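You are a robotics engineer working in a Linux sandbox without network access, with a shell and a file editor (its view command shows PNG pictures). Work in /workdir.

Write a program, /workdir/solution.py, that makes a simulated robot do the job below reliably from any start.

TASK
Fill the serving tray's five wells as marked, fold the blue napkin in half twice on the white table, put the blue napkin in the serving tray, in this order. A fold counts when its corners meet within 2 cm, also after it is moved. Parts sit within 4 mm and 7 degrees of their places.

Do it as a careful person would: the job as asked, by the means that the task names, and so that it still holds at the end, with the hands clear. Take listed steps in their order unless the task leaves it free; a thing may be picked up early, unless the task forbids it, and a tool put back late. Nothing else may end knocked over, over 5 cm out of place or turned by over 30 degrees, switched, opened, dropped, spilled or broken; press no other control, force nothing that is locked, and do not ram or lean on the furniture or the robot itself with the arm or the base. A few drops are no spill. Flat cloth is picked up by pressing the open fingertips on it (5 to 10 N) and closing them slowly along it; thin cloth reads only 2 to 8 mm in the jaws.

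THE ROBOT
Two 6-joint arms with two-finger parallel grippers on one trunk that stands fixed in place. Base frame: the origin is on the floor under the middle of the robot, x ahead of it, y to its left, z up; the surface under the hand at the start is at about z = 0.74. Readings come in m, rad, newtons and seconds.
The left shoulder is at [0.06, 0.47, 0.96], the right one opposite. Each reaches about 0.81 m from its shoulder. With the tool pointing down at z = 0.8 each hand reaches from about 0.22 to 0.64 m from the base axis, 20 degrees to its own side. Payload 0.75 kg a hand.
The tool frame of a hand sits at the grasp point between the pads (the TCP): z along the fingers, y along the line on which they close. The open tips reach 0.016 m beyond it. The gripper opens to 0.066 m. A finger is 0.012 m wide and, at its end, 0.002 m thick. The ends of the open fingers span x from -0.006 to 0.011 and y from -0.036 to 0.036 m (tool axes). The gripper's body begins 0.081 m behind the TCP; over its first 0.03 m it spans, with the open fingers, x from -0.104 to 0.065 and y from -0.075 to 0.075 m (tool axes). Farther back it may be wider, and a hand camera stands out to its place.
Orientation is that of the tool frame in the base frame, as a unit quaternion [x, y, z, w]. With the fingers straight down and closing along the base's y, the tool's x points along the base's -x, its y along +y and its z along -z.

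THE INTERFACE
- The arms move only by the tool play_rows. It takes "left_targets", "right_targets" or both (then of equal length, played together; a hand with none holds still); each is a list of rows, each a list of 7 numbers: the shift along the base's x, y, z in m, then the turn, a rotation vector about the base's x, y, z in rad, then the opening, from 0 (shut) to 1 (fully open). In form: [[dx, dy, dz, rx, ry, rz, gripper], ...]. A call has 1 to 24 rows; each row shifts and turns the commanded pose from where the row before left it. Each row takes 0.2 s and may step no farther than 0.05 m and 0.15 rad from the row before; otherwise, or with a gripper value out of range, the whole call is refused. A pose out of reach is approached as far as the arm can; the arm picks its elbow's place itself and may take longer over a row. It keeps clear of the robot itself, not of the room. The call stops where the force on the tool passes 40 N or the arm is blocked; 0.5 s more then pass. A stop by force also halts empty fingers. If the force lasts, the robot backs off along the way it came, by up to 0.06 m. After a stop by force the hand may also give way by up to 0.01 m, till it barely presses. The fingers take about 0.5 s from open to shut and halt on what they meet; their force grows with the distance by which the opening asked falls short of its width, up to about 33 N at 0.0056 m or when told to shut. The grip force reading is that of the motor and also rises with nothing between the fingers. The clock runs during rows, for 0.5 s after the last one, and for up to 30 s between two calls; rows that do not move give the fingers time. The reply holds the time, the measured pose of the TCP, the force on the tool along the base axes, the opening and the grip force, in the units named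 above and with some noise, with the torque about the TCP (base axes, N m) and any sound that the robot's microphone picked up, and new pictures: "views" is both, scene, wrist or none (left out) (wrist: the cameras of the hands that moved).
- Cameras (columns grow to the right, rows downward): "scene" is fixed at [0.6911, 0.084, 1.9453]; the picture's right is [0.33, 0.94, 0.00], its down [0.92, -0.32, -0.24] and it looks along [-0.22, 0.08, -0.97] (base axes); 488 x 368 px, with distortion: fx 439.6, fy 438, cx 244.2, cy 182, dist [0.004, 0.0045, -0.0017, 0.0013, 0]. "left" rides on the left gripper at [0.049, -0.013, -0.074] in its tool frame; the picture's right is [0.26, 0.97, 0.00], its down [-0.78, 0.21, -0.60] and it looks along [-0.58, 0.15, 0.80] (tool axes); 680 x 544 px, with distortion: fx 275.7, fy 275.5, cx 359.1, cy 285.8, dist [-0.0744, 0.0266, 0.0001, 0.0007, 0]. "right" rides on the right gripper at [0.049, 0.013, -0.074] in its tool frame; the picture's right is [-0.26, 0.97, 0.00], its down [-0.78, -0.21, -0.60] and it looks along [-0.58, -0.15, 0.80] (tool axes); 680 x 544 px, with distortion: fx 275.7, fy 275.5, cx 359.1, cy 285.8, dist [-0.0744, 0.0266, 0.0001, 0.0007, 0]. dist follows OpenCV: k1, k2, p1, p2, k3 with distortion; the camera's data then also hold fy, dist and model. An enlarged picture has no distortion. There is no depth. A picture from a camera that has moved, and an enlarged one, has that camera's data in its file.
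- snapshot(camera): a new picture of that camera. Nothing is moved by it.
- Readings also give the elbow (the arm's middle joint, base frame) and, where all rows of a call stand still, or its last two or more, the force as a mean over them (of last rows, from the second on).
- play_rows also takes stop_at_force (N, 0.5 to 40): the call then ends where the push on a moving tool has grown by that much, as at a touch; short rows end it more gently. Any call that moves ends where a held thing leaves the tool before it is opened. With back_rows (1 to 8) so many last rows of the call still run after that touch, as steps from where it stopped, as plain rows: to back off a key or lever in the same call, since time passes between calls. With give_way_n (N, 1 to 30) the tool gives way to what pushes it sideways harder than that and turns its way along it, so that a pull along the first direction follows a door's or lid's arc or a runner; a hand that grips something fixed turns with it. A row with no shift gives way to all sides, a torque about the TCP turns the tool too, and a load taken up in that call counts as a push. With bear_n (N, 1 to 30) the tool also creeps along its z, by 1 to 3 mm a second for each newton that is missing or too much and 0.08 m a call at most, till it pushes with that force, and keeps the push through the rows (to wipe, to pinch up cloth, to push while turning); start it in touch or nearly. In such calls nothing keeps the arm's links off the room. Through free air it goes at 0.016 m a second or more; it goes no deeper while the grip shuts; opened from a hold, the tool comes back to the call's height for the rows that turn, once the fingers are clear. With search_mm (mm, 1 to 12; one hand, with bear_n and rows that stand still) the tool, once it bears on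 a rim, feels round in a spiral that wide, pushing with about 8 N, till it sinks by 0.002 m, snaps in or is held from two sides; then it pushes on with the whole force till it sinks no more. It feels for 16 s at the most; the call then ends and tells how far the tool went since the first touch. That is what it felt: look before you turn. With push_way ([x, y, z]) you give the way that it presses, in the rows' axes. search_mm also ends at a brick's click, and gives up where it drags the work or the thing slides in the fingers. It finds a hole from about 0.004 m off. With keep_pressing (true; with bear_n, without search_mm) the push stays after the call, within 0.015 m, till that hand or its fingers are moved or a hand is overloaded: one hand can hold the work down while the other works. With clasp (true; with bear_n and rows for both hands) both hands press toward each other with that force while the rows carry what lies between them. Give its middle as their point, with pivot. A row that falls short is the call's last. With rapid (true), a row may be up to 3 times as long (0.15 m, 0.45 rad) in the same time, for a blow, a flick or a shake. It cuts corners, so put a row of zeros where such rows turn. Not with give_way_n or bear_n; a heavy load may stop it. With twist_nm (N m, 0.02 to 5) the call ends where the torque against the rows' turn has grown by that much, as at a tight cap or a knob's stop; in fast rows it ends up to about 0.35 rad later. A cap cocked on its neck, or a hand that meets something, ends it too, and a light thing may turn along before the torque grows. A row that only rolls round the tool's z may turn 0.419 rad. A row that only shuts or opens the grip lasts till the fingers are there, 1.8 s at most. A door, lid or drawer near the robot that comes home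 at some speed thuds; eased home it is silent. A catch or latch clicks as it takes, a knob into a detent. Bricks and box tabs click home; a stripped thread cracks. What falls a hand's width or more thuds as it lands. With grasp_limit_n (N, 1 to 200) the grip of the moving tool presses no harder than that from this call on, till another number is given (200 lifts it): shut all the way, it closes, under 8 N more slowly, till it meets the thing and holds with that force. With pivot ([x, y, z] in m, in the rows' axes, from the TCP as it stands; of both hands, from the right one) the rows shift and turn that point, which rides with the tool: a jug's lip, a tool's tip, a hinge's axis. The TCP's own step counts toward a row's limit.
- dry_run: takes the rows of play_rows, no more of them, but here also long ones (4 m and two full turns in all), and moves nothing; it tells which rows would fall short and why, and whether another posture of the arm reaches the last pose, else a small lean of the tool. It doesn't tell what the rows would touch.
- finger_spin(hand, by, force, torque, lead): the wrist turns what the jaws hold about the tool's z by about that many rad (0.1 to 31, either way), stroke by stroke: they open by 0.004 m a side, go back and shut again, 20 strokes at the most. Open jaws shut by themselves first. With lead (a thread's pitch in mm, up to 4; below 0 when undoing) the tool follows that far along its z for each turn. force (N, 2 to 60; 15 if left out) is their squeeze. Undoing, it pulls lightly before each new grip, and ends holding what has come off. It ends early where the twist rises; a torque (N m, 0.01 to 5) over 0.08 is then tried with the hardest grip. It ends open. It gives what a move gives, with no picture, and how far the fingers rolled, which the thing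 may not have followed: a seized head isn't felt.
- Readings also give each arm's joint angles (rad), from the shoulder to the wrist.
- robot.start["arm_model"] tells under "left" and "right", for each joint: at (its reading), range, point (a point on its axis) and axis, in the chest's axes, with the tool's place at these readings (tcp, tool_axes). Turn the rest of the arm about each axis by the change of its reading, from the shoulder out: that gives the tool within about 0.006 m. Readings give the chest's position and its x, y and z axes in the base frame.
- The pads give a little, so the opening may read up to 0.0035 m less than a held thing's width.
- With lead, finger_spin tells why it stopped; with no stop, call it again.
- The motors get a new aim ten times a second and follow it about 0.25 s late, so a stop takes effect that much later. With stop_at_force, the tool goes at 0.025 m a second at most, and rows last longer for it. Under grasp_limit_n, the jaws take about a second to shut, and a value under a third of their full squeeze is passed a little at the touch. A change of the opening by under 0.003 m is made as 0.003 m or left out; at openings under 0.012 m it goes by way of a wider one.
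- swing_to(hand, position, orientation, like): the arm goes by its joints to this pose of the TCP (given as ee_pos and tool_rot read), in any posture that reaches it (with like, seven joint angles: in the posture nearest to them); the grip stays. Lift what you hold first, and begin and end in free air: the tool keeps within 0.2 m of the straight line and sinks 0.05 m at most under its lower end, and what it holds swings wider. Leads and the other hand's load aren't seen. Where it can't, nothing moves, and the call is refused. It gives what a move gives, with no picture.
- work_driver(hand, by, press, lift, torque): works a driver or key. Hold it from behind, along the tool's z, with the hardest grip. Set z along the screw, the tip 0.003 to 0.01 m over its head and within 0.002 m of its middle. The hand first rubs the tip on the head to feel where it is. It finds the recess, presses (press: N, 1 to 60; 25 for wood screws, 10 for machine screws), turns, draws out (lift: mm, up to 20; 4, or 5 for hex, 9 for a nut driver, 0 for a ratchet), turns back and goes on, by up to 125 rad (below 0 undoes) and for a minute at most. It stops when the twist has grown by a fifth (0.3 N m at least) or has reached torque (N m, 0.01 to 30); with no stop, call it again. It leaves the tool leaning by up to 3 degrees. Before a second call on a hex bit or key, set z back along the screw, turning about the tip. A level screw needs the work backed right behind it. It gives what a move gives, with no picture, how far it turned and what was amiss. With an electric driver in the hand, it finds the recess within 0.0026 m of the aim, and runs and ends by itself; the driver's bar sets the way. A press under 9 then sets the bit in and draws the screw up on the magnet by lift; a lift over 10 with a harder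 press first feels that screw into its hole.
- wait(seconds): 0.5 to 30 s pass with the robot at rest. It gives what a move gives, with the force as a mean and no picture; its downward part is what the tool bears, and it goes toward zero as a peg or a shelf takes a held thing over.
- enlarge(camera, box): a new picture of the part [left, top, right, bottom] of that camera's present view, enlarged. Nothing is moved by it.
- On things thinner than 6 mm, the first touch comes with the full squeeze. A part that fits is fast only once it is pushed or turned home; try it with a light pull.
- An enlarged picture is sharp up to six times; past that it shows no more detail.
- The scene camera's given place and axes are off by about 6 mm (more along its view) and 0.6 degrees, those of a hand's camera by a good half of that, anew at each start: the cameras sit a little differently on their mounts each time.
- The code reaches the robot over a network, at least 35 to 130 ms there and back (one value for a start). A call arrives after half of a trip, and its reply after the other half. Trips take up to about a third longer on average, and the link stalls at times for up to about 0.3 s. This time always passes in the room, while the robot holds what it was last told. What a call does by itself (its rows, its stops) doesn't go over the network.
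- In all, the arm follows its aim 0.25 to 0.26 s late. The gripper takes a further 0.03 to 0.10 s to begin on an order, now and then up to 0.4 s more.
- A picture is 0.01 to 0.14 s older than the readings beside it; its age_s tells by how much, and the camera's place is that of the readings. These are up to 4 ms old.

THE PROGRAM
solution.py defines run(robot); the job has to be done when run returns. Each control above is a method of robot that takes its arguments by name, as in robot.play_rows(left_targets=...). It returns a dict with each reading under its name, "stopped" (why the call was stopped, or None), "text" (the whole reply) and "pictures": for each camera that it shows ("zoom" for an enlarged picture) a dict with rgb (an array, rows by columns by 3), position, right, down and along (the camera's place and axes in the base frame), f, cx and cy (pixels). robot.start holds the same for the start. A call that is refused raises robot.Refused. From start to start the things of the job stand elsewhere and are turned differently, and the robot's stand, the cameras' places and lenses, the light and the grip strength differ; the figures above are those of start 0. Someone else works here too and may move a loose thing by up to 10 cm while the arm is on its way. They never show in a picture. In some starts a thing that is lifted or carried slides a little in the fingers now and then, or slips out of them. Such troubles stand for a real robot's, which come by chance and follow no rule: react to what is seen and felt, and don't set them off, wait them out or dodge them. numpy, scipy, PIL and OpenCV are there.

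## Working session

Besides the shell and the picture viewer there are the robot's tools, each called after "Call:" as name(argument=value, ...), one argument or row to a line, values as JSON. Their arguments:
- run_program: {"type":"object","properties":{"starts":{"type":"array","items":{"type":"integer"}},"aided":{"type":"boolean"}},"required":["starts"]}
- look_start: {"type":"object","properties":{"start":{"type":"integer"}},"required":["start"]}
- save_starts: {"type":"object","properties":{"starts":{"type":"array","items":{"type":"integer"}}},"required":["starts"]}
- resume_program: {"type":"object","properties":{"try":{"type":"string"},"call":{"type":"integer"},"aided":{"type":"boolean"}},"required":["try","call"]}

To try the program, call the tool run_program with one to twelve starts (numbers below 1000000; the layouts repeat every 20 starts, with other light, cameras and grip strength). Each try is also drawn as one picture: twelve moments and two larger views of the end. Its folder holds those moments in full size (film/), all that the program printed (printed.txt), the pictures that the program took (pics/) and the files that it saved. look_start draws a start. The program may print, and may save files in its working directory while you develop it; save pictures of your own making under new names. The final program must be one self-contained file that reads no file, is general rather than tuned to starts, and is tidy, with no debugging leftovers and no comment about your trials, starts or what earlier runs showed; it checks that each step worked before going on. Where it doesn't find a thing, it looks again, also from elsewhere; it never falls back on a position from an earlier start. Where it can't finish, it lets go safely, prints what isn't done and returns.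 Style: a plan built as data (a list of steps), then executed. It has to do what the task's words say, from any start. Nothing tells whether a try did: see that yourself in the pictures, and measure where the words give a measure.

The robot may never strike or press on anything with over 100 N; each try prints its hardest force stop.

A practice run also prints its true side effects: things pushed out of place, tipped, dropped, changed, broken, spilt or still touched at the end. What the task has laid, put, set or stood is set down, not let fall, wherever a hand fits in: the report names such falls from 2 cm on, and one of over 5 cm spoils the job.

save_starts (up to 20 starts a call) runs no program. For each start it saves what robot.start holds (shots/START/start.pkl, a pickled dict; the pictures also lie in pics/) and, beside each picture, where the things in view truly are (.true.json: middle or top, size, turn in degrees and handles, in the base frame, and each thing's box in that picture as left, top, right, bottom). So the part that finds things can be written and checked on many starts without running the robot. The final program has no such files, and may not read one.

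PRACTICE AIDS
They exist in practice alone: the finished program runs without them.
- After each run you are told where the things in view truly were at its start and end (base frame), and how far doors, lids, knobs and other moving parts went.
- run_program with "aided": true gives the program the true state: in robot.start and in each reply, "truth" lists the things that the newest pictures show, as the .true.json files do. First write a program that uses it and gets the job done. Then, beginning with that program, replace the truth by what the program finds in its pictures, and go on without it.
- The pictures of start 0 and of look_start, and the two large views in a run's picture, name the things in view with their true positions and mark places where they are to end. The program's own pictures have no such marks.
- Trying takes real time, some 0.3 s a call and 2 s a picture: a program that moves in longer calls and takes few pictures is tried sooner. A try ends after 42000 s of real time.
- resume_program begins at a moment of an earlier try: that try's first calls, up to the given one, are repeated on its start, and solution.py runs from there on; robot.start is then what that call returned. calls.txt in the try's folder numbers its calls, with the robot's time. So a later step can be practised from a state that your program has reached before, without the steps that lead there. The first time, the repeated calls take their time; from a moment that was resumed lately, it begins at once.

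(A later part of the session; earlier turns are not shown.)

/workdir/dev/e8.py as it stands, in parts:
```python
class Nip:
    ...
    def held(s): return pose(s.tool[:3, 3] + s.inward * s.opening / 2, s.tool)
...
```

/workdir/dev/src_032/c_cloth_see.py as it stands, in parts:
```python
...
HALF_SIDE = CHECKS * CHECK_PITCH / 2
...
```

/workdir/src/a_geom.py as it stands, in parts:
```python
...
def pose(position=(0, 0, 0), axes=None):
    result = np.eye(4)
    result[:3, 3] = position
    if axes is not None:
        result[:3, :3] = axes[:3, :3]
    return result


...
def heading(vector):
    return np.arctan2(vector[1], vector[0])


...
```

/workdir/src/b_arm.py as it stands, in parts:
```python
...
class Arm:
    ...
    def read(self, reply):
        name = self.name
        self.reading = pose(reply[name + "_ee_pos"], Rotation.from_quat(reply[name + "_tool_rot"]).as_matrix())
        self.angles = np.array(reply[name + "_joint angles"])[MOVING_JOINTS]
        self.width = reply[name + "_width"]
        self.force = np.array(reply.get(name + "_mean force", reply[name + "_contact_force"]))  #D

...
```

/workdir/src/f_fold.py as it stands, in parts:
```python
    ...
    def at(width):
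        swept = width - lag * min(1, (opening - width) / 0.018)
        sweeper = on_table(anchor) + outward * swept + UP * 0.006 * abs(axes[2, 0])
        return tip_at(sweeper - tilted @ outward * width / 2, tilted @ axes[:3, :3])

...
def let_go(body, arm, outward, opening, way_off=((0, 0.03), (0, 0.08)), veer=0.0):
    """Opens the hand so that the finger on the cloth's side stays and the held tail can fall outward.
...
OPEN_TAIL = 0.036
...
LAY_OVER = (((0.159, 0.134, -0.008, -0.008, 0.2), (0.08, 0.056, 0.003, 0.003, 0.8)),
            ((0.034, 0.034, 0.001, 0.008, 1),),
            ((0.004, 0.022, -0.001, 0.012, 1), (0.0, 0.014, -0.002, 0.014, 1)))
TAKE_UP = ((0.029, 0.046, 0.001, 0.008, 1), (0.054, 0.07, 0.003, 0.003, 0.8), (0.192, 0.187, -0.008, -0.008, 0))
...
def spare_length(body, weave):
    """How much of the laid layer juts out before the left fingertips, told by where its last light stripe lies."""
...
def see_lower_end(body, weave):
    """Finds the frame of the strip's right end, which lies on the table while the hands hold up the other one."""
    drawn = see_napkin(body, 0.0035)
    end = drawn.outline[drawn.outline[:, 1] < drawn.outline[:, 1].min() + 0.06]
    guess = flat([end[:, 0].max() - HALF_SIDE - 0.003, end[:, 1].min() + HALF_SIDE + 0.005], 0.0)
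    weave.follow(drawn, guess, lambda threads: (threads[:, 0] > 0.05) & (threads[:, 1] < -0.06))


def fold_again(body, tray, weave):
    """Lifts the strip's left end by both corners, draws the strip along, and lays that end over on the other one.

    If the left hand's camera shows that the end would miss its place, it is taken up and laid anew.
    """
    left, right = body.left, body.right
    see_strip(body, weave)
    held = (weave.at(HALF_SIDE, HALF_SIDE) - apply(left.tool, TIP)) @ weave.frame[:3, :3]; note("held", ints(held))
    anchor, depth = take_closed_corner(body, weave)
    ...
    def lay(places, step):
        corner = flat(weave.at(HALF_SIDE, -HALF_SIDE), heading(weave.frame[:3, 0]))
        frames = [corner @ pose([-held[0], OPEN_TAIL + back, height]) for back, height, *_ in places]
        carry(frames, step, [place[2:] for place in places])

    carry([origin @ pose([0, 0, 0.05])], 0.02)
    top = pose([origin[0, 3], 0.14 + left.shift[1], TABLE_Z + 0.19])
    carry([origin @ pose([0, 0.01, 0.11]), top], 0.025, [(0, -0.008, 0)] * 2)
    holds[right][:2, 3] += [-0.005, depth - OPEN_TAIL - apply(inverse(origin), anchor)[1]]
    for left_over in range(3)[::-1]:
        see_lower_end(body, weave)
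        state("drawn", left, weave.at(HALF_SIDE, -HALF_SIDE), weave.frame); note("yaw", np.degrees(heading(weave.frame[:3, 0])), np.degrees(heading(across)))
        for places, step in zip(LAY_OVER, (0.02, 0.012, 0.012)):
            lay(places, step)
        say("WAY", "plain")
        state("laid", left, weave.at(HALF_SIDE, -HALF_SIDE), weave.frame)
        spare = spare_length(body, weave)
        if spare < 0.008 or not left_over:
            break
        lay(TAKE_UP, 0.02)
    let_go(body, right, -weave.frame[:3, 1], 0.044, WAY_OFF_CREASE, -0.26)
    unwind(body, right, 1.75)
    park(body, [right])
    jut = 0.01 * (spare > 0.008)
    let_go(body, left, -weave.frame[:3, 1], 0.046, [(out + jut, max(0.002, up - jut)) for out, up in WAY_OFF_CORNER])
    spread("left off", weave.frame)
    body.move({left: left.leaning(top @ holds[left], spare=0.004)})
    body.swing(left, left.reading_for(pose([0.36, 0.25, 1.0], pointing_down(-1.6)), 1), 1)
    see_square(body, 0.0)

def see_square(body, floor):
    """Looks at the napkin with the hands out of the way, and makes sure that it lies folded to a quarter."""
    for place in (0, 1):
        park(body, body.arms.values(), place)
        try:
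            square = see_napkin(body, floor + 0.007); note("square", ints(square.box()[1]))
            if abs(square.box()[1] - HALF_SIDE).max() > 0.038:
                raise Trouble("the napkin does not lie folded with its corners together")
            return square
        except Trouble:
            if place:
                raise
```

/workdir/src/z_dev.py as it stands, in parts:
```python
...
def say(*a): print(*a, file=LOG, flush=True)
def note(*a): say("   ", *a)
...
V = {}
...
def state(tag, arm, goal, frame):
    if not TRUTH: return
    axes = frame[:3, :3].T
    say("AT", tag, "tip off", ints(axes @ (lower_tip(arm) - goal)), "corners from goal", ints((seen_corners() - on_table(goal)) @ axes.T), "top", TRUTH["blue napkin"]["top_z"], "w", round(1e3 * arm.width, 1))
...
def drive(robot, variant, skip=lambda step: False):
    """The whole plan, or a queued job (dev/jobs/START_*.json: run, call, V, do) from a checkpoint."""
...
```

```bash
cd /workdir && cat dev/e39.py; echo ------; cat dev/build.sh; echo ------; cat src/z_dev.py | cut -c1-200; ls runs/132_start552
```

```text
SLACK = (((0.159, 0.134, -0.01, -0.008, 0.2), (0.08, 0.056, -0.007, -0.002, 0.8)), ((0.034, 0.034, -0.006, 0.004, 1),), ((0.004, 0.022, -0.004, 0.012, 1), (0.0, 0.014, -0.002, 0.014, 1)))
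STARTS = [552, 562, 551, 565, 557, 560, 567, 554, 553, 549, 574, 564]
def trial(robot): drive(robot, lambda s: {"kind": "slack", "lay": SLACK} if STARTS.index(s) % 2 else {"kind": "plain"}, lambda step: step.action in (fill_well, lay_in_tray, straighten, check_tray))
------
#!/bin/bash
cd /workdir; cat src/[a-y]_*.py src/z_dev.py "$@" > solution.py; python3 -m py_compile solution.py && python3 -c "
import runpy; m=runpy.run_path('solution.py'); assert 'run' in m and 'trial' in m; print('built')"
------


# ---- development aids
import time, os, pickle
np.set_printoptions(precision=1, suppress=True, linewidth=200)
T0 = time.time()
CALLS = [0]
TRUTH = {}
LOG = open("log.txt", "w") if "runs" in os.getcwd() else None
def say(*a): print(*a, file=LOG, flush=True)
def note(*a): say("   ", *a)
def trace(body, reply, plans):
    odd = [l for l in reply["text"].split("\n") if not l.startswith(("left_", "right_", "chest", "t:")) and "joints allow" not in l]
    o = f'[{CALLS[0]}] t={reply["t"]:.1f} ({time.time()-T0:.0f})'
    for arm in plans: o += f' | {arm.name[0]} {1e3*arm.tool[:3,3]} e{1e3*gap(arm.aim,arm.reading)[:3]} F{arm.force.round()} w{1e3*arm.width:.1f}'
    say(o, *odd, reply["stopped"] or "")
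class Spy:
    def __init__(s, robot):
        s._r = robot; s.start = robot.start; s.Refused = robot.Refused; s.log = [("start", {}, robot.start)]; s._see(robot.start)
    def _see(s, r):
        seen = set()
        for t in r.get("truth") or []:
            if t["name"] not in seen: TRUTH[t["name"]] = t; seen.add(t["name"])
    def __getattr__(s, name):
        def call(**k):
            r = getattr(s._r, name)(**k); CALLS[0] += 1; s._see(r)
            if LOG: pickle.dump((name, k, {a: b for a, b in r.items() if a != "pictures"}), open("calls.pkl", "ab"))
            return r
        return call
def keep(kind, view, part, top, across=None, path="kept.pkl"):
    if LOG or path != "kept.pkl": pickle.dump(dict(kind=kind, call=CALLS[0], part=part.name, camera=view.camera.copy(), top=top, across=across, hidden=cv2.imencode(".png", view.hidden)[1], truth=next(
def nap(tag=""):
    t = TRUTH.get("blue napkin")
    if t is None: return
    c = np.array(t["own_corners"]); d = lambda i, j: round(1e3 * np.linalg.norm(c[i] - c[j]))
    say("    NAPKIN", tag, (1e3 * c).round().astype(int).tolist(), t["top_z"], t["lies_open"], "d03 d12 d01 d23 d02 d13", d(0, 3), d(1, 2), d(0, 1), d(2, 3), d(0, 2), d(1, 3)); return c
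def start_number():
    import re
    return int(re.search(r"start(\d+)", os.getcwd()).group(1))
V = {}
SEEN = [np.eye(3)[:2]]
def corners(): return np.array(TRUTH["blue napkin"]["own_corners"])
def seen_corners():
    c = corners(); return np.c_[np.c_[c[:, :2], np.ones(4)] @ SEEN[0].T, c[:, 2]]
def similar(a, b):
    a, b = a @ [1, 1j], b @ [1, 1j]; k = np.vdot(a - a.mean(), b - b.mean()) / np.vdot(a - a.mean(), a - a.mean()); t = b.mean() - k * a.mean()
    return np.array([[k.real, -k.imag, t.real], [k.imag, k.real, t.imag]])
def map_truth(weave):
    if not TRUTH: return
    seen = weave.at(HALF_SIDE * np.array([-1, -1, 1, 1]), HALF_SIDE * np.array([1, -1, -1, 1]))[:, :2]
    SEEN[0] = similar(corners()[:, :2], seen)
    note("truth map residual", 1e3 * (seen_corners()[:, :2] - seen).ravel())
def ints(x): return np.round(1e3 * np.asarray(x)).astype(int).tolist()
def state(tag, arm, goal, frame):
    if not TRUTH: return
    axes = frame[:3, :3].T
    say("AT", tag, "tip off", ints(axes @ (lower_tip(arm) - goal)), "corners from goal", ints((seen_corners() - on_table(goal)) @ axes.T), "top", TRUTH["blue napkin"]["top_z"], "w", round(1e3 * arm.wi
def spread(tag, frame=np.eye(4)):
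    if not TRUTH: return
    c = seen_corners(); w = np.linalg.norm(c[:, None] - c, axis=2).max()
    say("SPREAD", tag, round(1e3 * w), ints((c - on_table(c[1:3].mean(0))) @ frame[:3, :3]), "at", ints(c[1:3].mean(0)[:2]), "top", TRUTH["blue napkin"]["top_z"], TRUTH["blue napkin"]["lies_open"])
def towed(arm, frame, index):
    if not TRUTH: return
    c = seen_corners(); tip = apply(arm.tool, TIP); line = tip - c.mean(0); w = np.linalg.norm(c[:, None] - c, axis=2).max()
    say("TOWED", index, "tip", ints(tip - UP * TABLE_Z), "plan", round(np.degrees(heading(frame[:3, 1]))), "is", round(np.degrees(heading(line))), "len", ints(np.linalg.norm(line[:2])), "z", ints(c[:,
def hands(body):
    B = np.r_[HAND_BOXES, [[[-0.027, -0.06, -0.068], [0.027, 0.06, -0.04]]]]; P = np.concatenate([grid(*np.linspace(lo, hi, 5).T) for lo, hi in B]); a, b = body.left.tool, body.right.tool
    note("hands", round(1e3 * min(box_distance(apply(inverse(a) @ b, P), B), box_distance(apply(inverse(b) @ a, P), B))), ints(apply(b, TIP) - apply(a, TIP)), np.degrees(body.left.angles[3:]).round(),
def run(robot):
    try: trial(robot)
    except Trouble as t: say("TROUBLE", t)
    except Exception:
        import traceback; say("CRASH", traceback.format_exc())
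        if LOG is None: raise
class Keeper(pickle.Pickler):
    def persistent_id(s, o):
        if isinstance(o, Spy): return "robot"
        if isinstance(o, Part): return "part:" + o.name
        if isinstance(o, type) and globals().get(o.__name__) is o and o.__module__ == Part.__module__: return "class:" + o.__name__
def checkpoint(path, index, body, tray, weave):
    body.overview._blurred = {}
    with open(path, "wb") as f: Keeper(f).dump((index, body, tray, weave, SEEN[0], CALLS[0], dict(TRUTH)))
def restore(path, spy):
    class Loader(pickle.Unpickler):
        def persistent_load(s, p):
            return spy if p == "robot" else next(x for x in PARTS if x.name == p[5:]) if p.startswith("part:") else globals()[p[6:]]
    index, body, tray, weave, SEEN[0], CALLS[0], truth = Loader(open(path, "rb")).load()
    TRUTH.update(truth)
    return index, body, tray, weave
def drive(robot, variant, skip=lambda step: False):
    """The whole plan, or a queued job (dev/jobs/START_*.json: run, call, V, do) from a checkpoint."""
    import glob, json
    s = start_number(); spy = Spy(robot); plan = make_plan(); first = 0; job = None
    V.update(json.load(open("/workdir/dev/V.json")))
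    if robot.start["t"] > 0:
        for f in sorted(glob.glob(f"/workdir/dev/jobs/{s}_*.json")):
            try: os.rename(f, f + ".taken"); job = json.load(open(f + ".taken")); break
            except OSError: pass
        first, body, tray, weave = restore(f"/workdir/runs/{job['run']}_start{s}/ck_{job['call']}.pkl", spy)
        plan = [step._replace(things=(weave,)) if step.things and isinstance(step.things[0], Weave) else step for step in plan]
        V.update(job["V"]); say("JOB", job)
        if job.get("do"): return globals()[job["do"]](body, tray, weave)
    else:
        if LOG: pickle.dump(robot.start, open("start.pkl", "wb"))
        body, tray, weave = Body(spy), Tray(), plan[6].things[0]; V.update(variant(s))
    say("VARIANT", V)
    for index, step in list(enumerate(plan))[first:(job or {}).get("until")]:
        if not job and skip(step): continue
        say("STEP", step.what, CALLS[0])
        if LOG and not job: checkpoint(f"ck_{CALLS[0]}.pkl", index, body, tray, weave)
        try: step.action(body, tray, *step.things)
        except Trouble as t:
            if step.action is not fill_well: raise
            say("TROUBLE", t)
    say("DONE")
calls.pkl
calls.txt
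ck_0.pkl
ck_49.pkl
ck_5.pkl
ck_60.pkl
film.png
log.txt
printed.txt
solution.py
start.pkl
```

```bash
cd /workdir && for s in 552 551 553 557 567 574; do echo "== $s"; grep -A40 "STEP fold the napkin in half again" runs/132_start$s/log.txt | grep -E "held|closed right|AT drawn|yaw|AT laid|STRIPE|hands" | cut -c1-150 | head -13; done
```

```text
== 552
    held [31, 27, -9]
    closed right [-0.8 12.7  2.8] [ 1.6 -1.   0.6] WIDTH 1.9
    hands 60 [-118, 3, -2] [-111.  -39.  -21.] [-80.  26. 106.]
    hands 60 [-114, -14, -3] [-116.  -41.  -14.] [-63.  29.  89.]
    hands 62 [-113, -14, -8] [-127.  -54.   -6.] [-37.  54.  56.]
AT drawn tip off [-20, 214, 187] corners from goal [[11, 239, 202], [-3, 6, 1], [-1, 1, 2], [4, 234, 204]] top 0.945 w 1.9
    yaw 5.61059979799051 -0.3996897869687889
    hands 50 [-114, -31, -4] [-134.  -29.    4.] [-71.  22.  91.]
    hands 42 [-117, -26, 6] [-145.  -29.   17.] [-92.  18. 111.]
    hands 39 [-121, -18, 12] [-151.  -32.   25.] [-112.   19.  130.]
AT laid tip off [-29, 35, 16] corners from goal [[-8, 64, 34], [-1, 8, 1], [2, 4, 1], [-9, 51, 39]] top 0.781 w 1.9
STRIPE 20.4 0.25
    hands 63 [-117, -21, -9] [-124.  -47.   -7.] [-35.  50.  52.]
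== 551
    held [31, 27, -9]
    closed right [-2.4 14.2  3.3] [ 1.2 -0.2  1.5] WIDTH 4.2
    hands 60 [-120, 2, -1] [-107.  -37.  -19.] [-72.  24.  98.]
    hands 62 [-112, -19, -6] [-113.  -39.  -12.] [-58.  27.  85.]
    hands 65 [-115, -12, -10] [-126.  -54.   -1.] [-30.  53.  53.]
AT drawn tip off [-41, 228, 187] corners from goal [[-5, 249, 200], [1, 3, 1], [0, 0, 1], [-17, 245, 202]] top 0.944 w 2.0
    yaw 7.174755932939946 1.2029667096545866
    hands 52 [-115, -36, -3] [-139.  -32.   17.] [-67.  17.  86.]
    hands 43 [-118, -28, 4] [-152.  -34.   31.] [-96.  14. 112.]
    hands 39 [-119, -25, 15] [-153.  -34.   33.] [-120.   14.  135.]
AT laid tip off [-28, 37, 13] corners from goal [[2, 58, 34], [5, 3, 1], [5, -1, 1], [-9, 50, 34]] top 0.778 w 2.0
STRIPE 32.4 0.38
    hands 91 [-94, -95, 83] [-153.  -34.   33.] [-78.  19. 100.]
== 553
    held [30, 28, -8]
    closed right [-3.2 16.7  4.1] [ 1.5 -1.   1. ] WIDTH 3.6
    hands 61 [-122, 4, 1] [-109.  -37.  -19.] [-75.  27.  98.]
    hands 63 [-111, -22, -6] [-114.  -39.  -13.] [-58.  29.  82.]
    hands 63 [-112, -15, -12] [-127.  -54.   -2.] [-31.  57.  50.]
AT drawn tip off [-47, 228, 188] corners from goal [[-11, 248, 202], [2, 3, 1], [-1, -1, 1], [-21, 243, 203]] top 0.945 w 2.1
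    yaw 7.1492318367998084 1.4705637430201155
    hands 56 [-118, -36, -6] [-141.  -33.   16.] [-64.  20.  79.]
    hands 44 [-119, -28, 6] [-152.  -35.   29.] [-90.  16. 103.]
    hands 38 [-120, -25, 14] [-154.  -34.   32.] [-115.   15.  126.]
AT laid tip off [-27, 37, 13] corners from goal [[3, 58, 35], [4, 1, 1], [2, -3, 1], [-7, 51, 33]] top 0.775 w 2.1
STRIPE 31.4 0.47
    hands 92 [-95, -98, 79] [-154.  -34.   32.] [-75.  21.  94.]
== 557
    held [31, 28, -10]
    closed right [-2.3 14.3  4.4] [ 1.3 -1.   1.1] WIDTH 2.2
    hands 61 [-121, 2, -2] [-108.  -36.  -12.] [-86.  25. 109.]
    hands 61 [-113, -21, -5] [-113.  -37.   -6.] [-66.  27.  90.]
    hands 64 [-115, -14, -10] [-125.  -54.    1.] [-33.  57.  53.]
AT drawn tip off [-44, 224, 187] corners from goal [[-7, 245, 203], [0, 4, 1], [0, 0, 1], [-19, 242, 207]] top 0.947 w 2.0
    yaw 8.844121992983474 1.8718922278872703
    hands 53 [-116, -39, -3] [-139.  -31.   20.] [-66.  18.  80.]
    hands 44 [-120, -32, 7] [-152.  -33.   34.] [-94.  14. 106.]
    hands 39 [-121, -28, 15] [-156.  -36.   40.] [-122.   14.  132.]
AT laid tip off [-29, 37, 13] corners from goal [[-1, 56, 39], [4, 4, 1], [3, 0, 1], [-11, 48, 40]] top 0.78 w 2.0
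STRIPE 30.9 0.33
    hands 88 [-97, -99, 78] [-156.  -36.   40.] [-78.  20.  96.]
== 567
    held [31, 28, -11]
    closed right [-3.5 15.5  3.7] [ 1.1 -1.2  1.1] WIDTH 3.3
    hands 60 [-121, 4, -2] [-109.  -38.  -19.] [-78.  26.  98.]
    hands 62 [-111, -21, -8] [-114.  -39.  -13.] [-62.  29.  83.]
    hands 63 [-114, -13, -11] [-127.  -54.   -3.] [-37.  54.  53.]
AT drawn tip off [-45, 224, 187] corners from goal [[-9, 254, 195], [0, 4, 1], [0, 0, 2], [-20, 244, 202]] top 0.944 w 2.0
    yaw 4.918376599665845 1.2383131945182817
    hands 52 [-115, -32, -5] [-138.  -34.   10.] [-67.  22.  82.]
    hands 45 [-120, -26, 5] [-149.  -35.   24.] [-89.  18. 103.]
    hands 39 [-121, -21, 14] [-153.  -36.   29.] [-106.   17.  118.]
AT laid tip off [-28, 38, 14] corners from goal [[5, 62, 36], [2, 3, 1], [2, -1, 2], [-7, 53, 36]] top 0.776 w 2.0
STRIPE 32.9 0.48
    hands 89 [-101, -94, 78] [-153.  -36.   29.] [-77.  24.  98.]
== 574
    held [31, 28, -11]
    closed right [-2.6 14.5  4.4] [ 1.5 -1.3  1.3] WIDTH 2.4
    hands 62 [-122, 4, -2] [-109.  -37.  -15.] [-83.  23. 110.]
    hands 60 [-114, -17, -4] [-114.  -39.   -9.] [-64.  26.  92.]
    hands 65 [-118, -13, -10] [-125.  -54.   -2.] [-34.  53.  56.]
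AT drawn tip off [-40, 221, 188] corners from goal [[-6, 240, 205], [1, 4, 1], [0, 0, 1], [-15, 237, 204]] top 0.945 w 1.9
    yaw 7.568065637837818 0.9200319786775921
    hands 54 [-117, -37, -4] [-137.  -32.   14.] [-67.  17.  86.]
    hands 47 [-122, -31, 4] [-150.  -34.   29.] [-93.  13. 110.]
    hands 40 [-122, -26, 15] [-153.  -35.   34.] [-119.   13.  134.]
AT laid tip off [-28, 37, 13] corners from goal [[-2, 57, 38], [5, 3, 1], [4, -2, 1], [-9, 49, 37]] top 0.78 w 1.9
STRIPE 31.4 0.41
    hands 89 [-99, -97, 80] [-153.  -35.   34.] [-80.  19. 103.]
```

```bash
cd /workdir && cp -r src dev/src_133 && python3 - <<'E'
import re,json
p='src/f_fold.py'; t=open(p).read()
t=t.replace('pose([-held[0], OPEN_TAIL + back, height])','pose([0.003 - held[0], OPEN_TAIL + back, height])')
open(p,'w').write(t)
f=t[t.index('def fold_again'):t.index('def see_square')]
a=f.index('    for left_over in range(3)[::-1]:'); b=f.index('    let_go(body, right')
loop='''    variants = V["relays"]
    for index, (shorter, slack) in enumerate(variants):
        see_lower_end(body, weave)
        state("drawn", left, weave.at(HALF_SIDE, -HALF_SIDE), weave.frame); note("yaw", np.degrees(heading(weave.frame[:3, 0])), np.degrees(heading(across)))
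        for places, step in zip(LAY_OVER, (0.02, 0.012, 0.012)):
            lay(np.array(places) + [shorter, 0, -slack, 0, 0], step)
        say("WAY", f"{shorter}/{slack}")
        state("laid", left, weave.at(HALF_SIDE, -HALF_SIDE), weave.frame)
        spare = spare_length(body, weave)
        if index + 1 < len(variants): lay(np.array(TAKE_UP) + [0, 0, -slack / 2, 0, 0], 0.02)
'''
open('dev/e40.py','w').write(f[:a]+loop+f[b:]+'''
def trial(robot): drive(robot, lambda s: {}, lambda step: step.action in (fill_well, lay_in_tray, straighten, check_tray))
''')
json.dump(dict(run=132,call=60,until=9,V=dict(relays=[[0,0],[0,0.014],[0.012,0.0],[0.012,0.012],[0,0.014]])),open('dev/jobs/552_a.json','w'))
E
ls dev/jobs | grep -v taken; dev/build.sh dev/e40.py
```

```text
552_a.json
built
```

Call:
resume_program(
  try="132_start552",
  call=60,
  aided=true,
)

```text
start 552: the program ran to its end; ended at 177 s after 33 calls; force stops 0; side effects: tt napkin is still touched; picture: runs/134_start552/film.png
truly, at the start (base frame, m): serving tray middle [0.477, 0.351, 0.756], turned -92.0 degrees; juice glass middle [0.464, 0.266, 0.786], turned -92.0 degrees; green dip pot middle [0.37, 0.315, 0.769], turned -92.0 degrees; yellow butter pot middle [0.374, 0.415, 0.767], turned -92.0 degrees; white salt shaker middle [0.47, 0.446, 0.773], turned -92.0 degrees; black pepper shaker middle [0.467, 0.361, 0.773], turned -92.0 degrees; blue napkin middle [0.453, -0.127, 0.74], its own corners [[0.232, 0.016, 0.741], [0.311, -0.338, 0.741], [0.664, -0.266, 0.741], [0.585, 0.088, 0.741]], 100% lying open; white table top [0.52, 0.08, 0.74], turned -90.0 degrees; serving tray top [0.435, 0.353, 0.746], turned -92.0 degrees
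truly, at the end (base frame, m): serving tray middle [0.477, 0.351, 0.756], turned -92.0 degrees; juice glass middle [0.464, 0.266, 0.786], turned -92.0 degrees; green dip pot middle [0.37, 0.315, 0.769], turned -92.0 degrees; yellow butter pot middle [0.374, 0.415, 0.767], turned -92.0 degrees; white salt shaker middle [0.47, 0.446, 0.773], turned -92.0 degrees; black pepper shaker middle [0.467, 0.361, 0.773], turned -92.0 degrees; blue napkin middle [0.431, 0.065, 0.805], its own corners [[0.493, 0.188, 0.938], [0.546, -0.047, 0.741], [0.548, -0.049, 0.742], [0.49, 0.179, 0.941]], 35% lying open; white table top [0.52, 0.08, 0.74], turned -90.0 degrees; serving tray top [0.435, 0.353, 0.746], turned -92.0 degrees
```

```bash
cd /workdir && cp dev/solution_133.py solution.py; cut -c1-190 runs/134_start552/log.txt | tail -48
```

```text
    NAPKIN closed [[520, 72, 765], [498, -272, 741], [500, -276, 742], [514, 66, 766]] 0.768 0.49 d03 d12 d01 d23 d02 d13 9 5 346 343 349 339
    hands 62 [-120, 4, -2] [-111.  -39.  -21.] [-81.  26. 106.]
[71] t=141.7 (296) | r [373.   41.7 787.1] e[ 4.7 -8.3 -7. ] F[ 2.  9. -7.] w2.2 
    test lift 2.2
[72] t=142.9 (301) | r [372.6  42.3 798.5] e[ 6.2 -8.1 -5.7] F[-0. -1. -5.] w2.2 | l [487.9  72.  798.7] e[ 0.4 -0.5 -2. ] F[ 8. -5. -6.] w1.9 
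    hands 59 [-112, -15, -3] [-116.  -41.  -14.] [-64.  29.  90.]
[73] t=145.4 (310) | r [369.8 136.6 933.8] e[ 3.3 -6.  -2.1] F[ -5. -16.  -2.] w2.2 | l [486.3 165.3 938.5] e[-1.3 -0.5 -2.2] F[ 8. -4. -2.] w1.9 
    hands 60 [-113, -14, -8] [-127.  -54.   -7.] [-37.  55.  57.]
AT drawn tip off [-22, 215, 187] corners from goal [[9, 240, 202], [-3, 4, 1], [-1, 1, 2], [4, 234, 205]] top 0.946 w 1.9
    yaw 6.434078686249266 -0.356575235230793
[76] t=148.7 (322) | r [372.2  16.3 806.4] e[ 5.4 -8.7 -6.8] F[ 4.  8. -5.] w2.2 | l [487.3  63.8 808.3] e[-1.  -0.9  0.4] F[-7.  6.  2.] w1.9 
    hands 52 [-115, -34, -4] [-135.  -30.    5.] [-71.  21.  91.]
[77] t=150.5 (329) | r [374.3 -22.5 794.7] e[ 2.5 -3.9 -1.6] F[ 3.  8. -6.] w2.2 | l [493.   17.9 786.7] e[-0.3 -0.6  0.6] F[-9.  8.  3.] w1.9 
    hands 42 [-118, -27, 6] [-147.  -30.   20.] [-94.  18. 112.]
[78] t=152.2 (335) | r [377.7 -50.8 781.9] e[ 2.4 -1.5 -0.3] F[-0.  0.  2.] w2.2 | l [497.1 -15.7 767.6] e[-0.  -0.4  1.4] F[-8.  7.  4.] w1.9 
    hands 37 [-119, -22, 13] [-153.  -32.   27.] [-113.   17.  130.]
WAY 0/0
AT laid tip off [-28, 37, 15] corners from goal [[-3, 61, 37], [8, 8, 1], [10, 6, 2], [-8, 52, 37]] top 0.779 w 1.9
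STRIPE 32.4 0.19
[79] t=156.1 (351) | r [358.  138.3 929.7] e[ 4.9 -8.6 -3.3] F[ -4. -14.  -2.] w2.2 | l [475.2 177.9 934.7] e[-1.4  0.  -3. ] F[ 9. -4. -2.] w1.9 
    hands 62 [-116, -24, -8] [-124.  -47.   -6.] [-34.  49.  52.]
AT drawn tip off [-26, 228, 183] corners from goal [[2, 257, 196], [-3, 5, 1], [-1, 1, 2], [-3, 249, 200]] top 0.941 w 1.9
    yaw 8.889998966626926 -0.356575235230793
[82] t=159.1 (362) | r [371.3  26.8 806.6] e[ 4.4 -7.6 -6.6] F[ 3.  8. -5.] w2.2 | l [488.8  64.4 808.5] e[-0.  -1.1  0.7] F[-6.  6.  3.] w1.9 
    hands 47 [-118, -24, -4] [-136.  -28.    9.] [-68.  20.  86.]
[83] t=161.0 (369) | r [375.8 -12.  793.7] e[ 1.8 -3.1 -2.6] F[ 3.  8. -5.] w2.2 | l [495.4  19.2 786.4] e[-0.4 -0.2  0.2] F[-8.  7.  2.] w1.9 
    hands 37 [-120, -18, 6] [-148.  -29.   22.] [-94.  16. 110.]
[84] t=162.6 (376) | r [380.9 -42.2 782.8] e[ 2.3 -2.7  0.5] F[-1. -2.  3.] w2.2 | l [500.9 -14.8 766.6] e[-0.2 -0.7  0.4] F[-9. 10.  4.] w1.9 
    hands 32 [-120, -14, 14] [-154.  -31.   30.] [-114.   15.  129.]
WAY 0/0.014
AT laid tip off [-29, 36, 14] corners from goal [[-3, 60, 37], [6, 7, 1], [9, 5, 2], [-9, 51, 37]] top 0.779 w 1.9
STRIPE 31.4 0.21
[85] t=166.6 (393) | r [354.  141.6 929. ] e[ 4.8 -7.1 -3.9] F[ -4. -14.  -0.] w2.2 | l [470.5 178.5 935.7] e[-1.8  0.5 -2. ] F[ 9. -4. -2.] w1.9 
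    hands 59 [-116, -22, -10] [-123.  -44.   -5.] [-34.  47.  50.]
AT drawn tip off [-26, 225, 184] corners from goal [[3, 254, 198], [-3, 4, 1], [-1, 1, 2], [-3, 247, 201]] top 0.943 w 1.9
    yaw 10.91680814523324 -0.356575235230793
[88] t=169.6 (405) | r [371.8  22.7 806.5] e[ 4.4 -9.2 -6.7] F[ 4.  8. -6.] w2.2 | l [484.4  78.1 809.2] e[-1.  -2.9  1.3] F[-7.  6.  3.] w1.9 
    hands 52 [-113, -42, -5] [-133.  -25.    6.] [-71.  18.  87.]
[89] t=171.6 (412) | r [377.6 -13.6 794.3] e[ 2.  -2.5 -1.9] F[ 3.  8. -5.] w2.2 | l [492.9  35.6 786. ] e[-1.   0.3 -0.2] F[-8.  7.  3.] w1.9 
    hands 42 [-116, -36, 7] [-147.  -25.   21.] [-94.  14. 108.]
[90] t=173.3 (420) | r [384.  -44.9 783.3] e[ 2.4 -3.5  1. ] F[1. 0. 3.] w2.2 | l [500.5   0.  766.8] e[ 0.1 -1.9  0.6] F[-5.  4.  4.] w1.9 
    hands 38 [-117, -32, 15] [-153.  -28.   30.] [-123.   14.  135.]
WAY 0.012/0.0
AT laid tip off [-29, 47, 14] corners from goal [[-3, 72, 36], [8, 9, 1], [10, 7, 2], [-8, 63, 36]] top 0.78 w 1.9
STRIPE 32.4 0.17
[91] t=177.0 (434) | r [350.6 133.2 929. ] e[ 4.2 -7.5 -3.9] F[ -4. -13.  -0.] w2.2 | l [464.4 180.7 935.5] e[-2.8 -0.5 -2.2] F[ 8. -5. -3.] w1.9 
    hands 62 [-114, -32, -10] [-122.  -42.   -5.] [-33.  44.  49.]
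TROUBLE the napkin's top layer does not lie flat
```

```bash
cd /workdir && sed -n '/^class Arm/,$p' src/b_arm.py | cut -c1-170 | head -330
```

```text
class Arm:
    """One arm: its kinematics, and what the pictures have shown of how its tool truly lies.

    The error of the readings is put down to offsets of the six joints, of the tool on the wrist, and of the whole arm
    in the scene camera's frame. Each fitted hand picture refines these offsets.
    """

    SPREAD = np.r_[0.012, 0.012, 0.015, 0.03, 0.025, 0.04, [0.001] * 3, 0.004, 0.004, 0.01, 0.015, 0.015, 0.002, 0.012]
    UNEXPLAINED = np.r_[[0.001] * 3, [0.003] * 3]

    def __init__(self, name, start):
        self.name, self.hand = name, 1 if name == "right" else -1
        model = start["arm_model"][name]
        chest = pose(start["chest position"], np.array(start["chest axes"]).T)
        self.joint_points = apply(chest, np.array(model["point"])[MOVING_JOINTS])
        self.joint_axes = unit(np.array(model["axis"])[MOVING_JOINTS] @ chest[:3, :3].T)
        self.rest_angles = np.array(model["at"])[MOVING_JOINTS]
        self.limits = np.array(model["range"])[MOVING_JOINTS]
        self.rest_tool = chest @ pose(model["tcp"], Rotation.from_matrix(np.array(model["tool_axes"]).T).as_matrix())
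        self.shoulder = self.joint_points[1]
        self.wrist = apply(inverse(self.rest_tool), self.joint_points[4])
        self.offsets = np.zeros(len(self.SPREAD))
        self.covariance = np.diag(self.SPREAD ** 2)
        self.extra = np.zeros(6)
        self.read(start)
        self.senses = np.zeros(6)
        self.restart(nudged(self.reading, 0.85 * self.lead(self.angles)))
        self.opening = min(self.width, FULL_OPENING)
        self.mount = inverse(self.reading) @ View(start["pictures"][name]).camera
        self.mount_share = 0.5

    def read(self, reply):
        name = self.name
        self.reading = pose(reply[name + "_ee_pos"], Rotation.from_quat(reply[name + "_tool_rot"]).as_matrix())
        self.angles = np.array(reply[name + "_joint angles"])[MOVING_JOINTS]
        self.width = reply[name + "_width"]
        self.force = np.array(reply.get(name + "_mean force", reply[name + "_contact_force"]))  #D

    def restart(self, command):
        """Takes note that the robot holds this command and has come to rest."""
        self.command, self.aim, self.trim = command, self.reading, np.zeros(6)

    def correct(self):
        """Takes what the arm has fallen short of its aim as something to make up for in the next short moves."""
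        self.trim, self.aim = self.trim + gap(self.reading, self.aim), self.reading

    def lead(self, angles):
        """How far the command has to be ahead of the reading to make up for weight and for the joints' friction."""
        tool, slopes = self.kinematics(angles)
        lever = -slopes[2] - np.cross(slopes[3:].T, tool[:3, :3] @ self.wrist)[:, 2]
        sag = [0, 3.02 * lever[1] - 0.23, 0.98 * lever[2] + 0.21, 0, 0.04 - 2.24 * slopes[2, 4], 0]
        slack = np.array([0.25, 0.03 + 1.46 * lever[1], 0.47, 0.12, 0.08, 0.32])
        return slopes @ np.radians(0.9 * slack * self.senses - sag)

    def rows(self, plan, plain):
        """The rows of play_rows for a list of readings with their openings, and the command after each of them.

        Plain rows keep the lead as it is. A row that moves the fingers gets a small shift, or it would wait for them.
        """
        rows, commands, aim, angles, opening = [], [self.command], self.aim, self.angles_for(self.aim), self.opening
        for reading, width in plan:
            if plain:
                command = nudged(reading, gap(self.aim, self.command))
            else:
                before, angles = angles, self.angles_for(reading)
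                self.senses = np.clip(self.senses + wrap(angles - before) / 0.001, -1, 1)
                self.trim *= np.exp(-np.linalg.norm(gap(aim, reading)[:3]) / 0.1)
                command = nudged(reading, self.lead(angles) + self.trim)
            step = gap(commands[-1], command)
            if len(plan) > 2 and width != opening and np.linalg.norm(step[:2]) < 0.00095:
                step[:2] += unit(reading[:2, 0]) * np.copysign(0.001, step[:2] @ reading[:2, 0])
            step /= max(1.0, np.linalg.norm(step[:3]) / 0.0495, np.linalg.norm(step[3:]) / 0.148)
            rows.append([*step.tolist(), float(np.clip(width / FULL_OPENING, 0, 1))])
            commands.append(nudged(commands[-1], step))
            aim, opening = reading, width
        return rows, commands[1:]

    def kinematics(self, angles):
        """The tool's pose at these joint angles, and how it moves with each of them."""
        frame, axes, points = np.eye(4), [], []
        for axis, point, change in zip(self.joint_axes, self.joint_points, angles - self.rest_angles):
            axes.append(frame[:3, :3] @ axis)
            points.append(apply(frame, point))
            rotation = cv2.Rodrigues(axis * change)[0]
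            frame = frame @ pose(point - rotation @ point, rotation)
        tool = frame @ self.rest_tool
        return tool, np.r_[np.cross(axes, tool[:3, 3] - points).T, np.transpose(axes)]

    def angles_for(self, tool, wrist=None):
        """The joint angles that give this pose, with the elbow up and the wrist bent down (1), up (-1) or as it is."""
        reach = apply(tool, self.wrist) - self.shoulder
        rest_reach = self.joint_points[4] - self.shoulder
        swing = wrap(heading(reach) - heading(rest_reach)) * self.joint_axes[0, 2]
        angles = np.r_[self.rest_angles[0] + swing, 0.3, 1.6, 0.0, 1.2, 0.0]
        angles[5] = turn_vector(tool[:3, :3] @ self.kinematics(angles)[0][:3, :3].T) @ self.kinematics(angles)[1][3:, 5]
        for _ in range(14):
            reached, slopes = self.kinematics(angles)
            step = np.linalg.solve(slopes.T @ slopes + 1e-5 * np.eye(6), slopes.T @ gap(reached, tool))
            angles = angles + step / max(1.0, 2.5 * abs(step).max())
            if abs(step).max() < 2e-4:
                break
        if angles[4] * (wrist or self.angles[4]) < 0:
            angles[3:] = angles[3:] * [1, -1, 1] + [np.pi, 0, np.pi]
        return np.r_[angles[:3], wrap(angles[3:])]

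    def bring(self, angles, joints, point, target):
        """Changes these three of the angles till the point, given in the tool's frame, is at the target."""
        for _ in range(5):
            tool, slopes = self.kinematics(angles)
            moves = slopes[:3, joints] + np.cross(slopes[3:, joints].T, tool[:3, :3] @ point).T
            missing = target - apply(tool, point)
            angles[joints] += np.linalg.solve(moves.T @ moves + 1e-5 * np.eye(3), moves.T @ missing)
        return self.kinematics(angles)[0]

    def wrist_way(self, angles, wrist_angles, tips):
        """Readings that take the fingertips through these points while the wrist turns evenly to these angles."""
        angles, way = angles.copy(), []
        for tip, wrist in zip(tips, np.linspace(angles[3:], wrist_angles, len(tips) + 1)[1:]):
            angles[3:] = wrist
            way.append(self.bring(angles, [0, 1, 2], TIP, tip))
        return way

    def way_between(self, start, end, step):
        """Poses on the straight way from after start up to end; a wide turn goes round as the wrist allows."""
        way, angles = [start], [self.angles_for(tool) for tool in (start, end)]
        stages = int(abs(angles[1][5] - angles[0][5]) // 1.8) * 2
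        for share in np.arange(1, stages) / max(stages, 1):
            turned = self.kinematics(angles[0] + share * (angles[1] - angles[0]))[0]
            way += straight(way[-1], pose(between(start, end, share)[:3, 3], turned), step)
        return way[1:] + straight(way[-1], end, step)

    def route(self, tools, step):
        """Readings that lead through these true poses."""
        way = [self.aim]
        for tool in tools:
            way += self.way_between(way[-1], self.reading_for(tool), step)
        return way[1:]

    def span(self, tool):
        """How far the arm is stretched; a wrist below the shoulder counts for more, as the shoulder nears its stop."""
        reach = apply(tool, self.wrist) - self.shoulder - self.shift
        return np.linalg.norm(reach) + 0.28 * max(0.0, -reach[2])

    @property
    def shift(self):
        """Where the base's origin lies by the scene camera's reckoning."""
        return self.offsets[12:15]

    def bearing(self, point):
        return heading(point - self.shoulder)

    def reaches(self, tool, spare=0.0):
        if self.span(tool) > LONGEST_SPAN - spare:
            return False
        angles = self.angles_for(self.reading_for(tool))
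        return bool((angles > self.limits[:, 0] + 0.12).all() and (angles < self.limits[:, 1] - 0.12).all())

    def leaning(self, tool, axis=None, spare=0.0):
        """This pose, leant about the fingertips (and about the axis, if given) just enough to be in reach."""
        tip = apply(tool, TIP)
        axis = np.cross(UP, level(self.bearing(tip))) if axis is None else axis
        options = [nudged(tool, np.r_[0, 0, 0, axis * angle * way], tip)
                   for angle in np.arange(0, 1.0, 0.01) for way in (1, -1)]
        fitting = [option for option in options if self.span(option) <= LONGEST_SPAN - spare]
        return fitting[0] if fitting else min(options, key=self.span)

    def effects(self, reading, angles):
        """How each of the offsets shifts and turns the tool."""
        axes = np.kron(np.eye(2), reading[:3, :3])
        about_up = np.r_[np.cross(UP, reading[:3, 3] - [0.5, 0.1, 0]), UP]
        return np.c_[self.kinematics(angles)[1], axes, np.eye(6)[:, :3], about_up]

    @property
    def tool(self):
        """Where the tool truly is."""
        return nudged(self.reading, self.effects(self.reading, self.angles) @ self.offsets + self.extra)

    @property
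    def aim_tool(self):
        """Where the tool would truly be, had it reached its aim."""
        return nudged(self.tool, gap(self.reading, self.aim))

    def reading_for(self, tool, wrist=None):
        """The reading at which the tool truly has this pose."""
        error = self.effects(tool, self.angles_for(tool, wrist)) @ self.offsets + self.extra
        return nudged(tool, -error)

    def find_mount(self, view):
        """Finds where the hand camera sits on the tool from the outline of the fingers."""
        edges = finger_edges(self.width)
        across, along = np.arange(-0.010, 0.0101, 0.0014), np.arange(-0.018, 0.0181, 0.003)
        shifts = grid(across, across, along) @ self.mount[:3, :3].T
        rough = best_camera(view, edges, self.mount, np.zeros(3), np.c_[shifts, 0 * shifts], 4)
        spread = np.r_[[0.006] * 3, [0.005] * 3]
        fit = Fit(view, lambda x: edges, lambda x: nudged(self.mount, x * spread), gap(self.mount, rough) / spread)
        if fit.share > self.mount_share and fit.count > 40:
            self.mount, self.mount_share = nudged(self.mount, fit.x * spread), fit.share

    def view(self, picture):
        """A hand picture with the camera's true pose as far as known, and the fingers marked as hiding the rest."""
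        view = View(picture)
        if self.mount_share < 0.75 and self.width > 0.06:
            self.find_mount(view)
        view.camera = self.tool @ self.mount
        for back, tip, far_tip, root in finger_outlines(self.width):
            outline = np.r_[np.linspace(tip + 1.8 * (back - tip), tip, 8),
                            np.linspace(far_tip, far_tip + 1.3 * (root - far_tip), 8)]
            pixels = view.project(outline, self.mount)
            border = view.size[0] * (tip[1] > 0)
            rest = [[pixels[-1, 0], 2 * view.size[1]], [border, 2 * view.size[1]], [border, pixels[0, 1]]]
            cv2.fillPoly(view.hidden, [np.r_[pixels, rest].astype(np.int32)], 1)
        view.hidden = cv2.dilate(view.hidden, np.ones((5, 5)))
        return view

    def widen_doubt(self, share):
        """Trusts the offsets less, so that the next picture is searched more widely and counts for more."""
        self.covariance = self.covariance + np.diag((share * self.SPREAD) ** 2)

    def take_bearings(self, view, edges_from, loose=0.0):
        """Refines the offsets from known edges in a hand picture; edges_from(eye) gives those seen from there.

        The thing with these edges may have slid by about the distance loose. Returns how it has moved, or None if
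        the edges are not found.
        """
        effects = self.effects(self.reading, self.angles)
        root = np.linalg.cholesky(self.covariance)
        expected = effects @ self.offsets
        tool = nudged(self.reading, expected)
        slides = loose * np.eye(6)[:, [0, 1, 5]] * [1, 1, 3]
        steps = np.c_[effects @ root, np.diag(self.UNEXPLAINED), slides]
        camera, guess = tool @ self.mount, np.zeros(steps.shape[1])
        edges = edges_from(camera[:3, 3])
        doubt = np.linalg.norm(steps, axis=1)
        rough = camera
        if doubt[3:].max() > 0.02 or doubt[:3].max() > 0.006:
            shifts, turns = np.arange(-0.036, 0.0361, 0.006), np.arange(-0.12, 0.121, 0.03)
            rough = best_camera(view, edges, camera, tool[:3, 3], grid(shifts, shifts, [0], [0], [0], turns), 5)
        if doubt[3:].max() > 0.012 or doubt[:3].max() > 0.003:
            shifts, turns = np.array([-0.005, 0, 0.005]), np.arange(-0.03, 0.031, 0.015)
            rough = best_camera(view, edges, rough, tool[:3, 3], grid(shifts, shifts, shifts, turns, turns, turns), 3)
            guess = np.linalg.pinv(steps) @ gap(tool, rough @ inverse(self.mount))
        fit = Fit(view, lambda x: edges, lambda x: nudged(self.reading, expected + steps @ x) @ self.mount, guess)
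        note("bearings", self.name, fit.count, round(fit.share, 2), round(np.linalg.norm(fit.x), 1), 1e3 * (steps @ fit.x), 1e3 * fit.x[-3:] * loose)
        if fit.count < 25 or fit.share < (0.3 if np.linalg.norm(fit.x) < 2 else 0.55) or np.linalg.norm(fit.x) > 6:
            return None
        size = len(self.offsets)
        self.offsets = self.offsets + root @ fit.x[:size]
        self.covariance = root @ fit.covariance[:size, :size] @ root.T
        self.widen_doubt(0.01)
        self.extra = self.UNEXPLAINED * fit.x[size:size + 6]
        view.camera = self.tool @ self.mount
        return nudged(np.eye(4), -slides @ fit.x[-3:], self.tool[:3, 3])


def between(start, end, share):
    return nudged(start, share * gap(start, end))


def straight(start, end, step):
    """Poses from after start up to end, no farther apart than step."""
    way = gap(start, end)
    count = int(max(1, np.ceil(np.linalg.norm(way[:3]) / step), np.ceil(np.linalg.norm(way[3:]) / 0.14)))
    return [nudged(start, way * (index + 1) / count) for index in range(count)]


def raised(tool, height):
    return pose(tool[:3, 3] + UP * height, tool)


def tip_at(point, axes):
    """The tool pose that puts the middle between the fingertips at this point."""
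    return pose(point - axes[:3, :3] @ TIP, axes)


class Body:
    """The robot: moves its arms to true poses and takes its pictures."""

    def __init__(self, robot):
        self.robot = robot
        self.arms = {name: Arm(name, robot.start) for name in HANDS}
        self.left, self.right = self.arms["left"], self.arms["right"]
        self.overview = View(robot.start["pictures"]["scene"])
        self.scene_shift = np.zeros(3)
        self.pictures = {}
        for arm in self.arms.values():
            arm.view(robot.start["pictures"][arm.name])

    def play(self, ways, openings=None, **options):
        """Plays a list of readings for each arm, a row each; returns why the arms stopped early, if they did.

        An arm's opening is one number, reached gradually, or a list with one for each row. Where an arm falls a
        little short of a row, the remaining rows are played all the same.
        """
        count = max(len(way) for way in ways.values())
        plans = {}
        for arm, way in ways.items():
            opening = (openings or {}).get(arm, arm.opening)
            widths = opening if np.ndim(opening) else np.linspace(arm.opening, opening, count + 1)[1:]
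            plans[arm] = list(zip(way + way[-1:] * (count - len(way)), widths))
        done = 0
        while done < count:
            last = min(done + 24, count)
            parts = {arm: arm.rows(plan[done:last], "bear_n" in options) for arm, plan in plans.items()}
            reply = self.robot.play_rows(**{arm.name + "_targets": rows for arm, (rows, _) in parts.items()},
                                         **{key: options[key] for key in options if last == count or key != "views"})
            short = re.search(r"out of reach.*?row (\d+)", reply["text"])
            played = int(short.group(1)) if short else last - done
            done += played
            self.pictures = reply["pictures"]
            for arm in self.arms.values():
                arm.read(reply)
            for arm, plan in plans.items():
                (arm.aim, arm.opening), arm.command = plan[done - 1], parts[arm][1][played - 1]
            trace(self, reply, plans)
            astray = max(np.linalg.norm(gap(arm.reading, arm.aim)[:3]) for arm in plans)
            for arm in plans:
                if reply["stopped"] or "bear_n" in options or f"{arm.name} hand out of" in reply["text"]:
                    arm.restart(arm.reading)
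            if reply["stopped"]:
                return reply["stopped"]
            if short and astray > 0.04:
                raise Trouble("a pose is out of the arm's reach")
        return None

    def move(self, goals, openings=None, step=0.04, rest=0, **options):
        """Moves each arm through its true pose or list of them; the arms start together."""
        ways = {arm: arm.route(goal if isinstance(goal, list) else [goal], step) for arm, goal in goals.items()}
        return self.play({arm: way + way[-1:] * rest for arm, way in ways.items()}, openings, **options)

    def glide(self, arm, tools, step, **options):
```

```bash
cd /workdir && sed -n '/^class Weave/,$p' src/c_cloth_see.py | cut -c1-170
```

```text
class Weave:
    """The napkin's own shape, taken while it lies open: where its threads run, in a frame at its middle.

    Once it is folded, the frame is that of the layer which was last seen on top.
    """

    def __init__(self):
        self.frame, self.threads, self.squares, self.weights = np.eye(4), None, None, None

    def learn(self, cloth):
        frame, _ = cloth.box()
        if len(cloth.squares) < 30:
            raise Trouble("the napkin is not seen lying open")
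        local = apply(inverse(frame), cloth.squares)[:, :2]
        index = np.round((local - (local.min(0) + local.max(0)) / 2) / CHECK_PITCH - 0.5) + 0.5
        self.threads = np.c_[index * CHECK_PITCH, np.zeros(len(index))]
        for axis, way in enumerate(np.eye(3)[:2]):
            beyond = [cloth.squares[index[:, axis] * side > 2] + side * CHECK_PITCH / 2 * frame[:3, axis]
                      for side in (-1, 1)]
            low, high = (np.median(cloth.blueness_at(points)) for points in beyond)
            self.threads += np.sign(low - high) * STRIPE / 2 * way
        self.frame = rigid_fit(self.threads, cloth.squares)
        self.squares = apply(inverse(self.frame), cloth.squares)
        nearness = self.nearness(self.threads)
        self.weights = np.linalg.solve(nearness + 0.01 * np.eye(len(nearness)), self.squares - self.threads)

    def nearness(self, threads):
        distances = np.linalg.norm(np.reshape(threads, (-1, 1, 3)) - self.threads, axis=2)
        return np.exp(-0.5 * (distances / 0.08) ** 2)

    def at(self, along, across):
        """Where the point lies that is that far from the middle, counted along the threads."""
        threads = np.stack(np.broadcast_arrays(along, across, 0.0), -1)
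        return on_table(apply(self.frame, threads + (self.nearness(threads) @ self.weights).reshape(threads.shape)))

    def follow(self, cloth, guess, uppermost):
        """Finds the frame of the part that is uppermost (a test on thread places), from a guess."""
        own = self.squares[uppermost(self.threads)]
        for reach in (0.029, 0.015, 0.006):
            distances = np.linalg.norm(apply(guess, own)[:, None] - cloth.squares, axis=2)
            matched = distances.min(1, initial=1) < reach
            if matched.sum() < max(2, len(own) / 2):
                raise Trouble("the napkin's top layer does not lie flat")
            guess = rigid_fit(own[matched], cloth.squares[distances.argmin(1)[matched]])
        self.frame = guess


def see_napkin(body, height):
    """The napkin in an enlarged scene picture, taken to lie at this height over the table."""
    outline = Cloth(body.scene_view(), TABLE_Z + height, WORK_AREA).outline[:, :2]
    middle, half = (outline.min(0) + outline.max(0)) / 2, np.maximum(np.ptp(outline, axis=0) / 2 + 0.04, 0.2)
    view = body.scene_view(grid(*np.transpose([middle - half, middle + half]), [TABLE_Z]))
    return Cloth(view, TABLE_Z + height, (middle - half - 0.05, middle + half + 0.05))
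```

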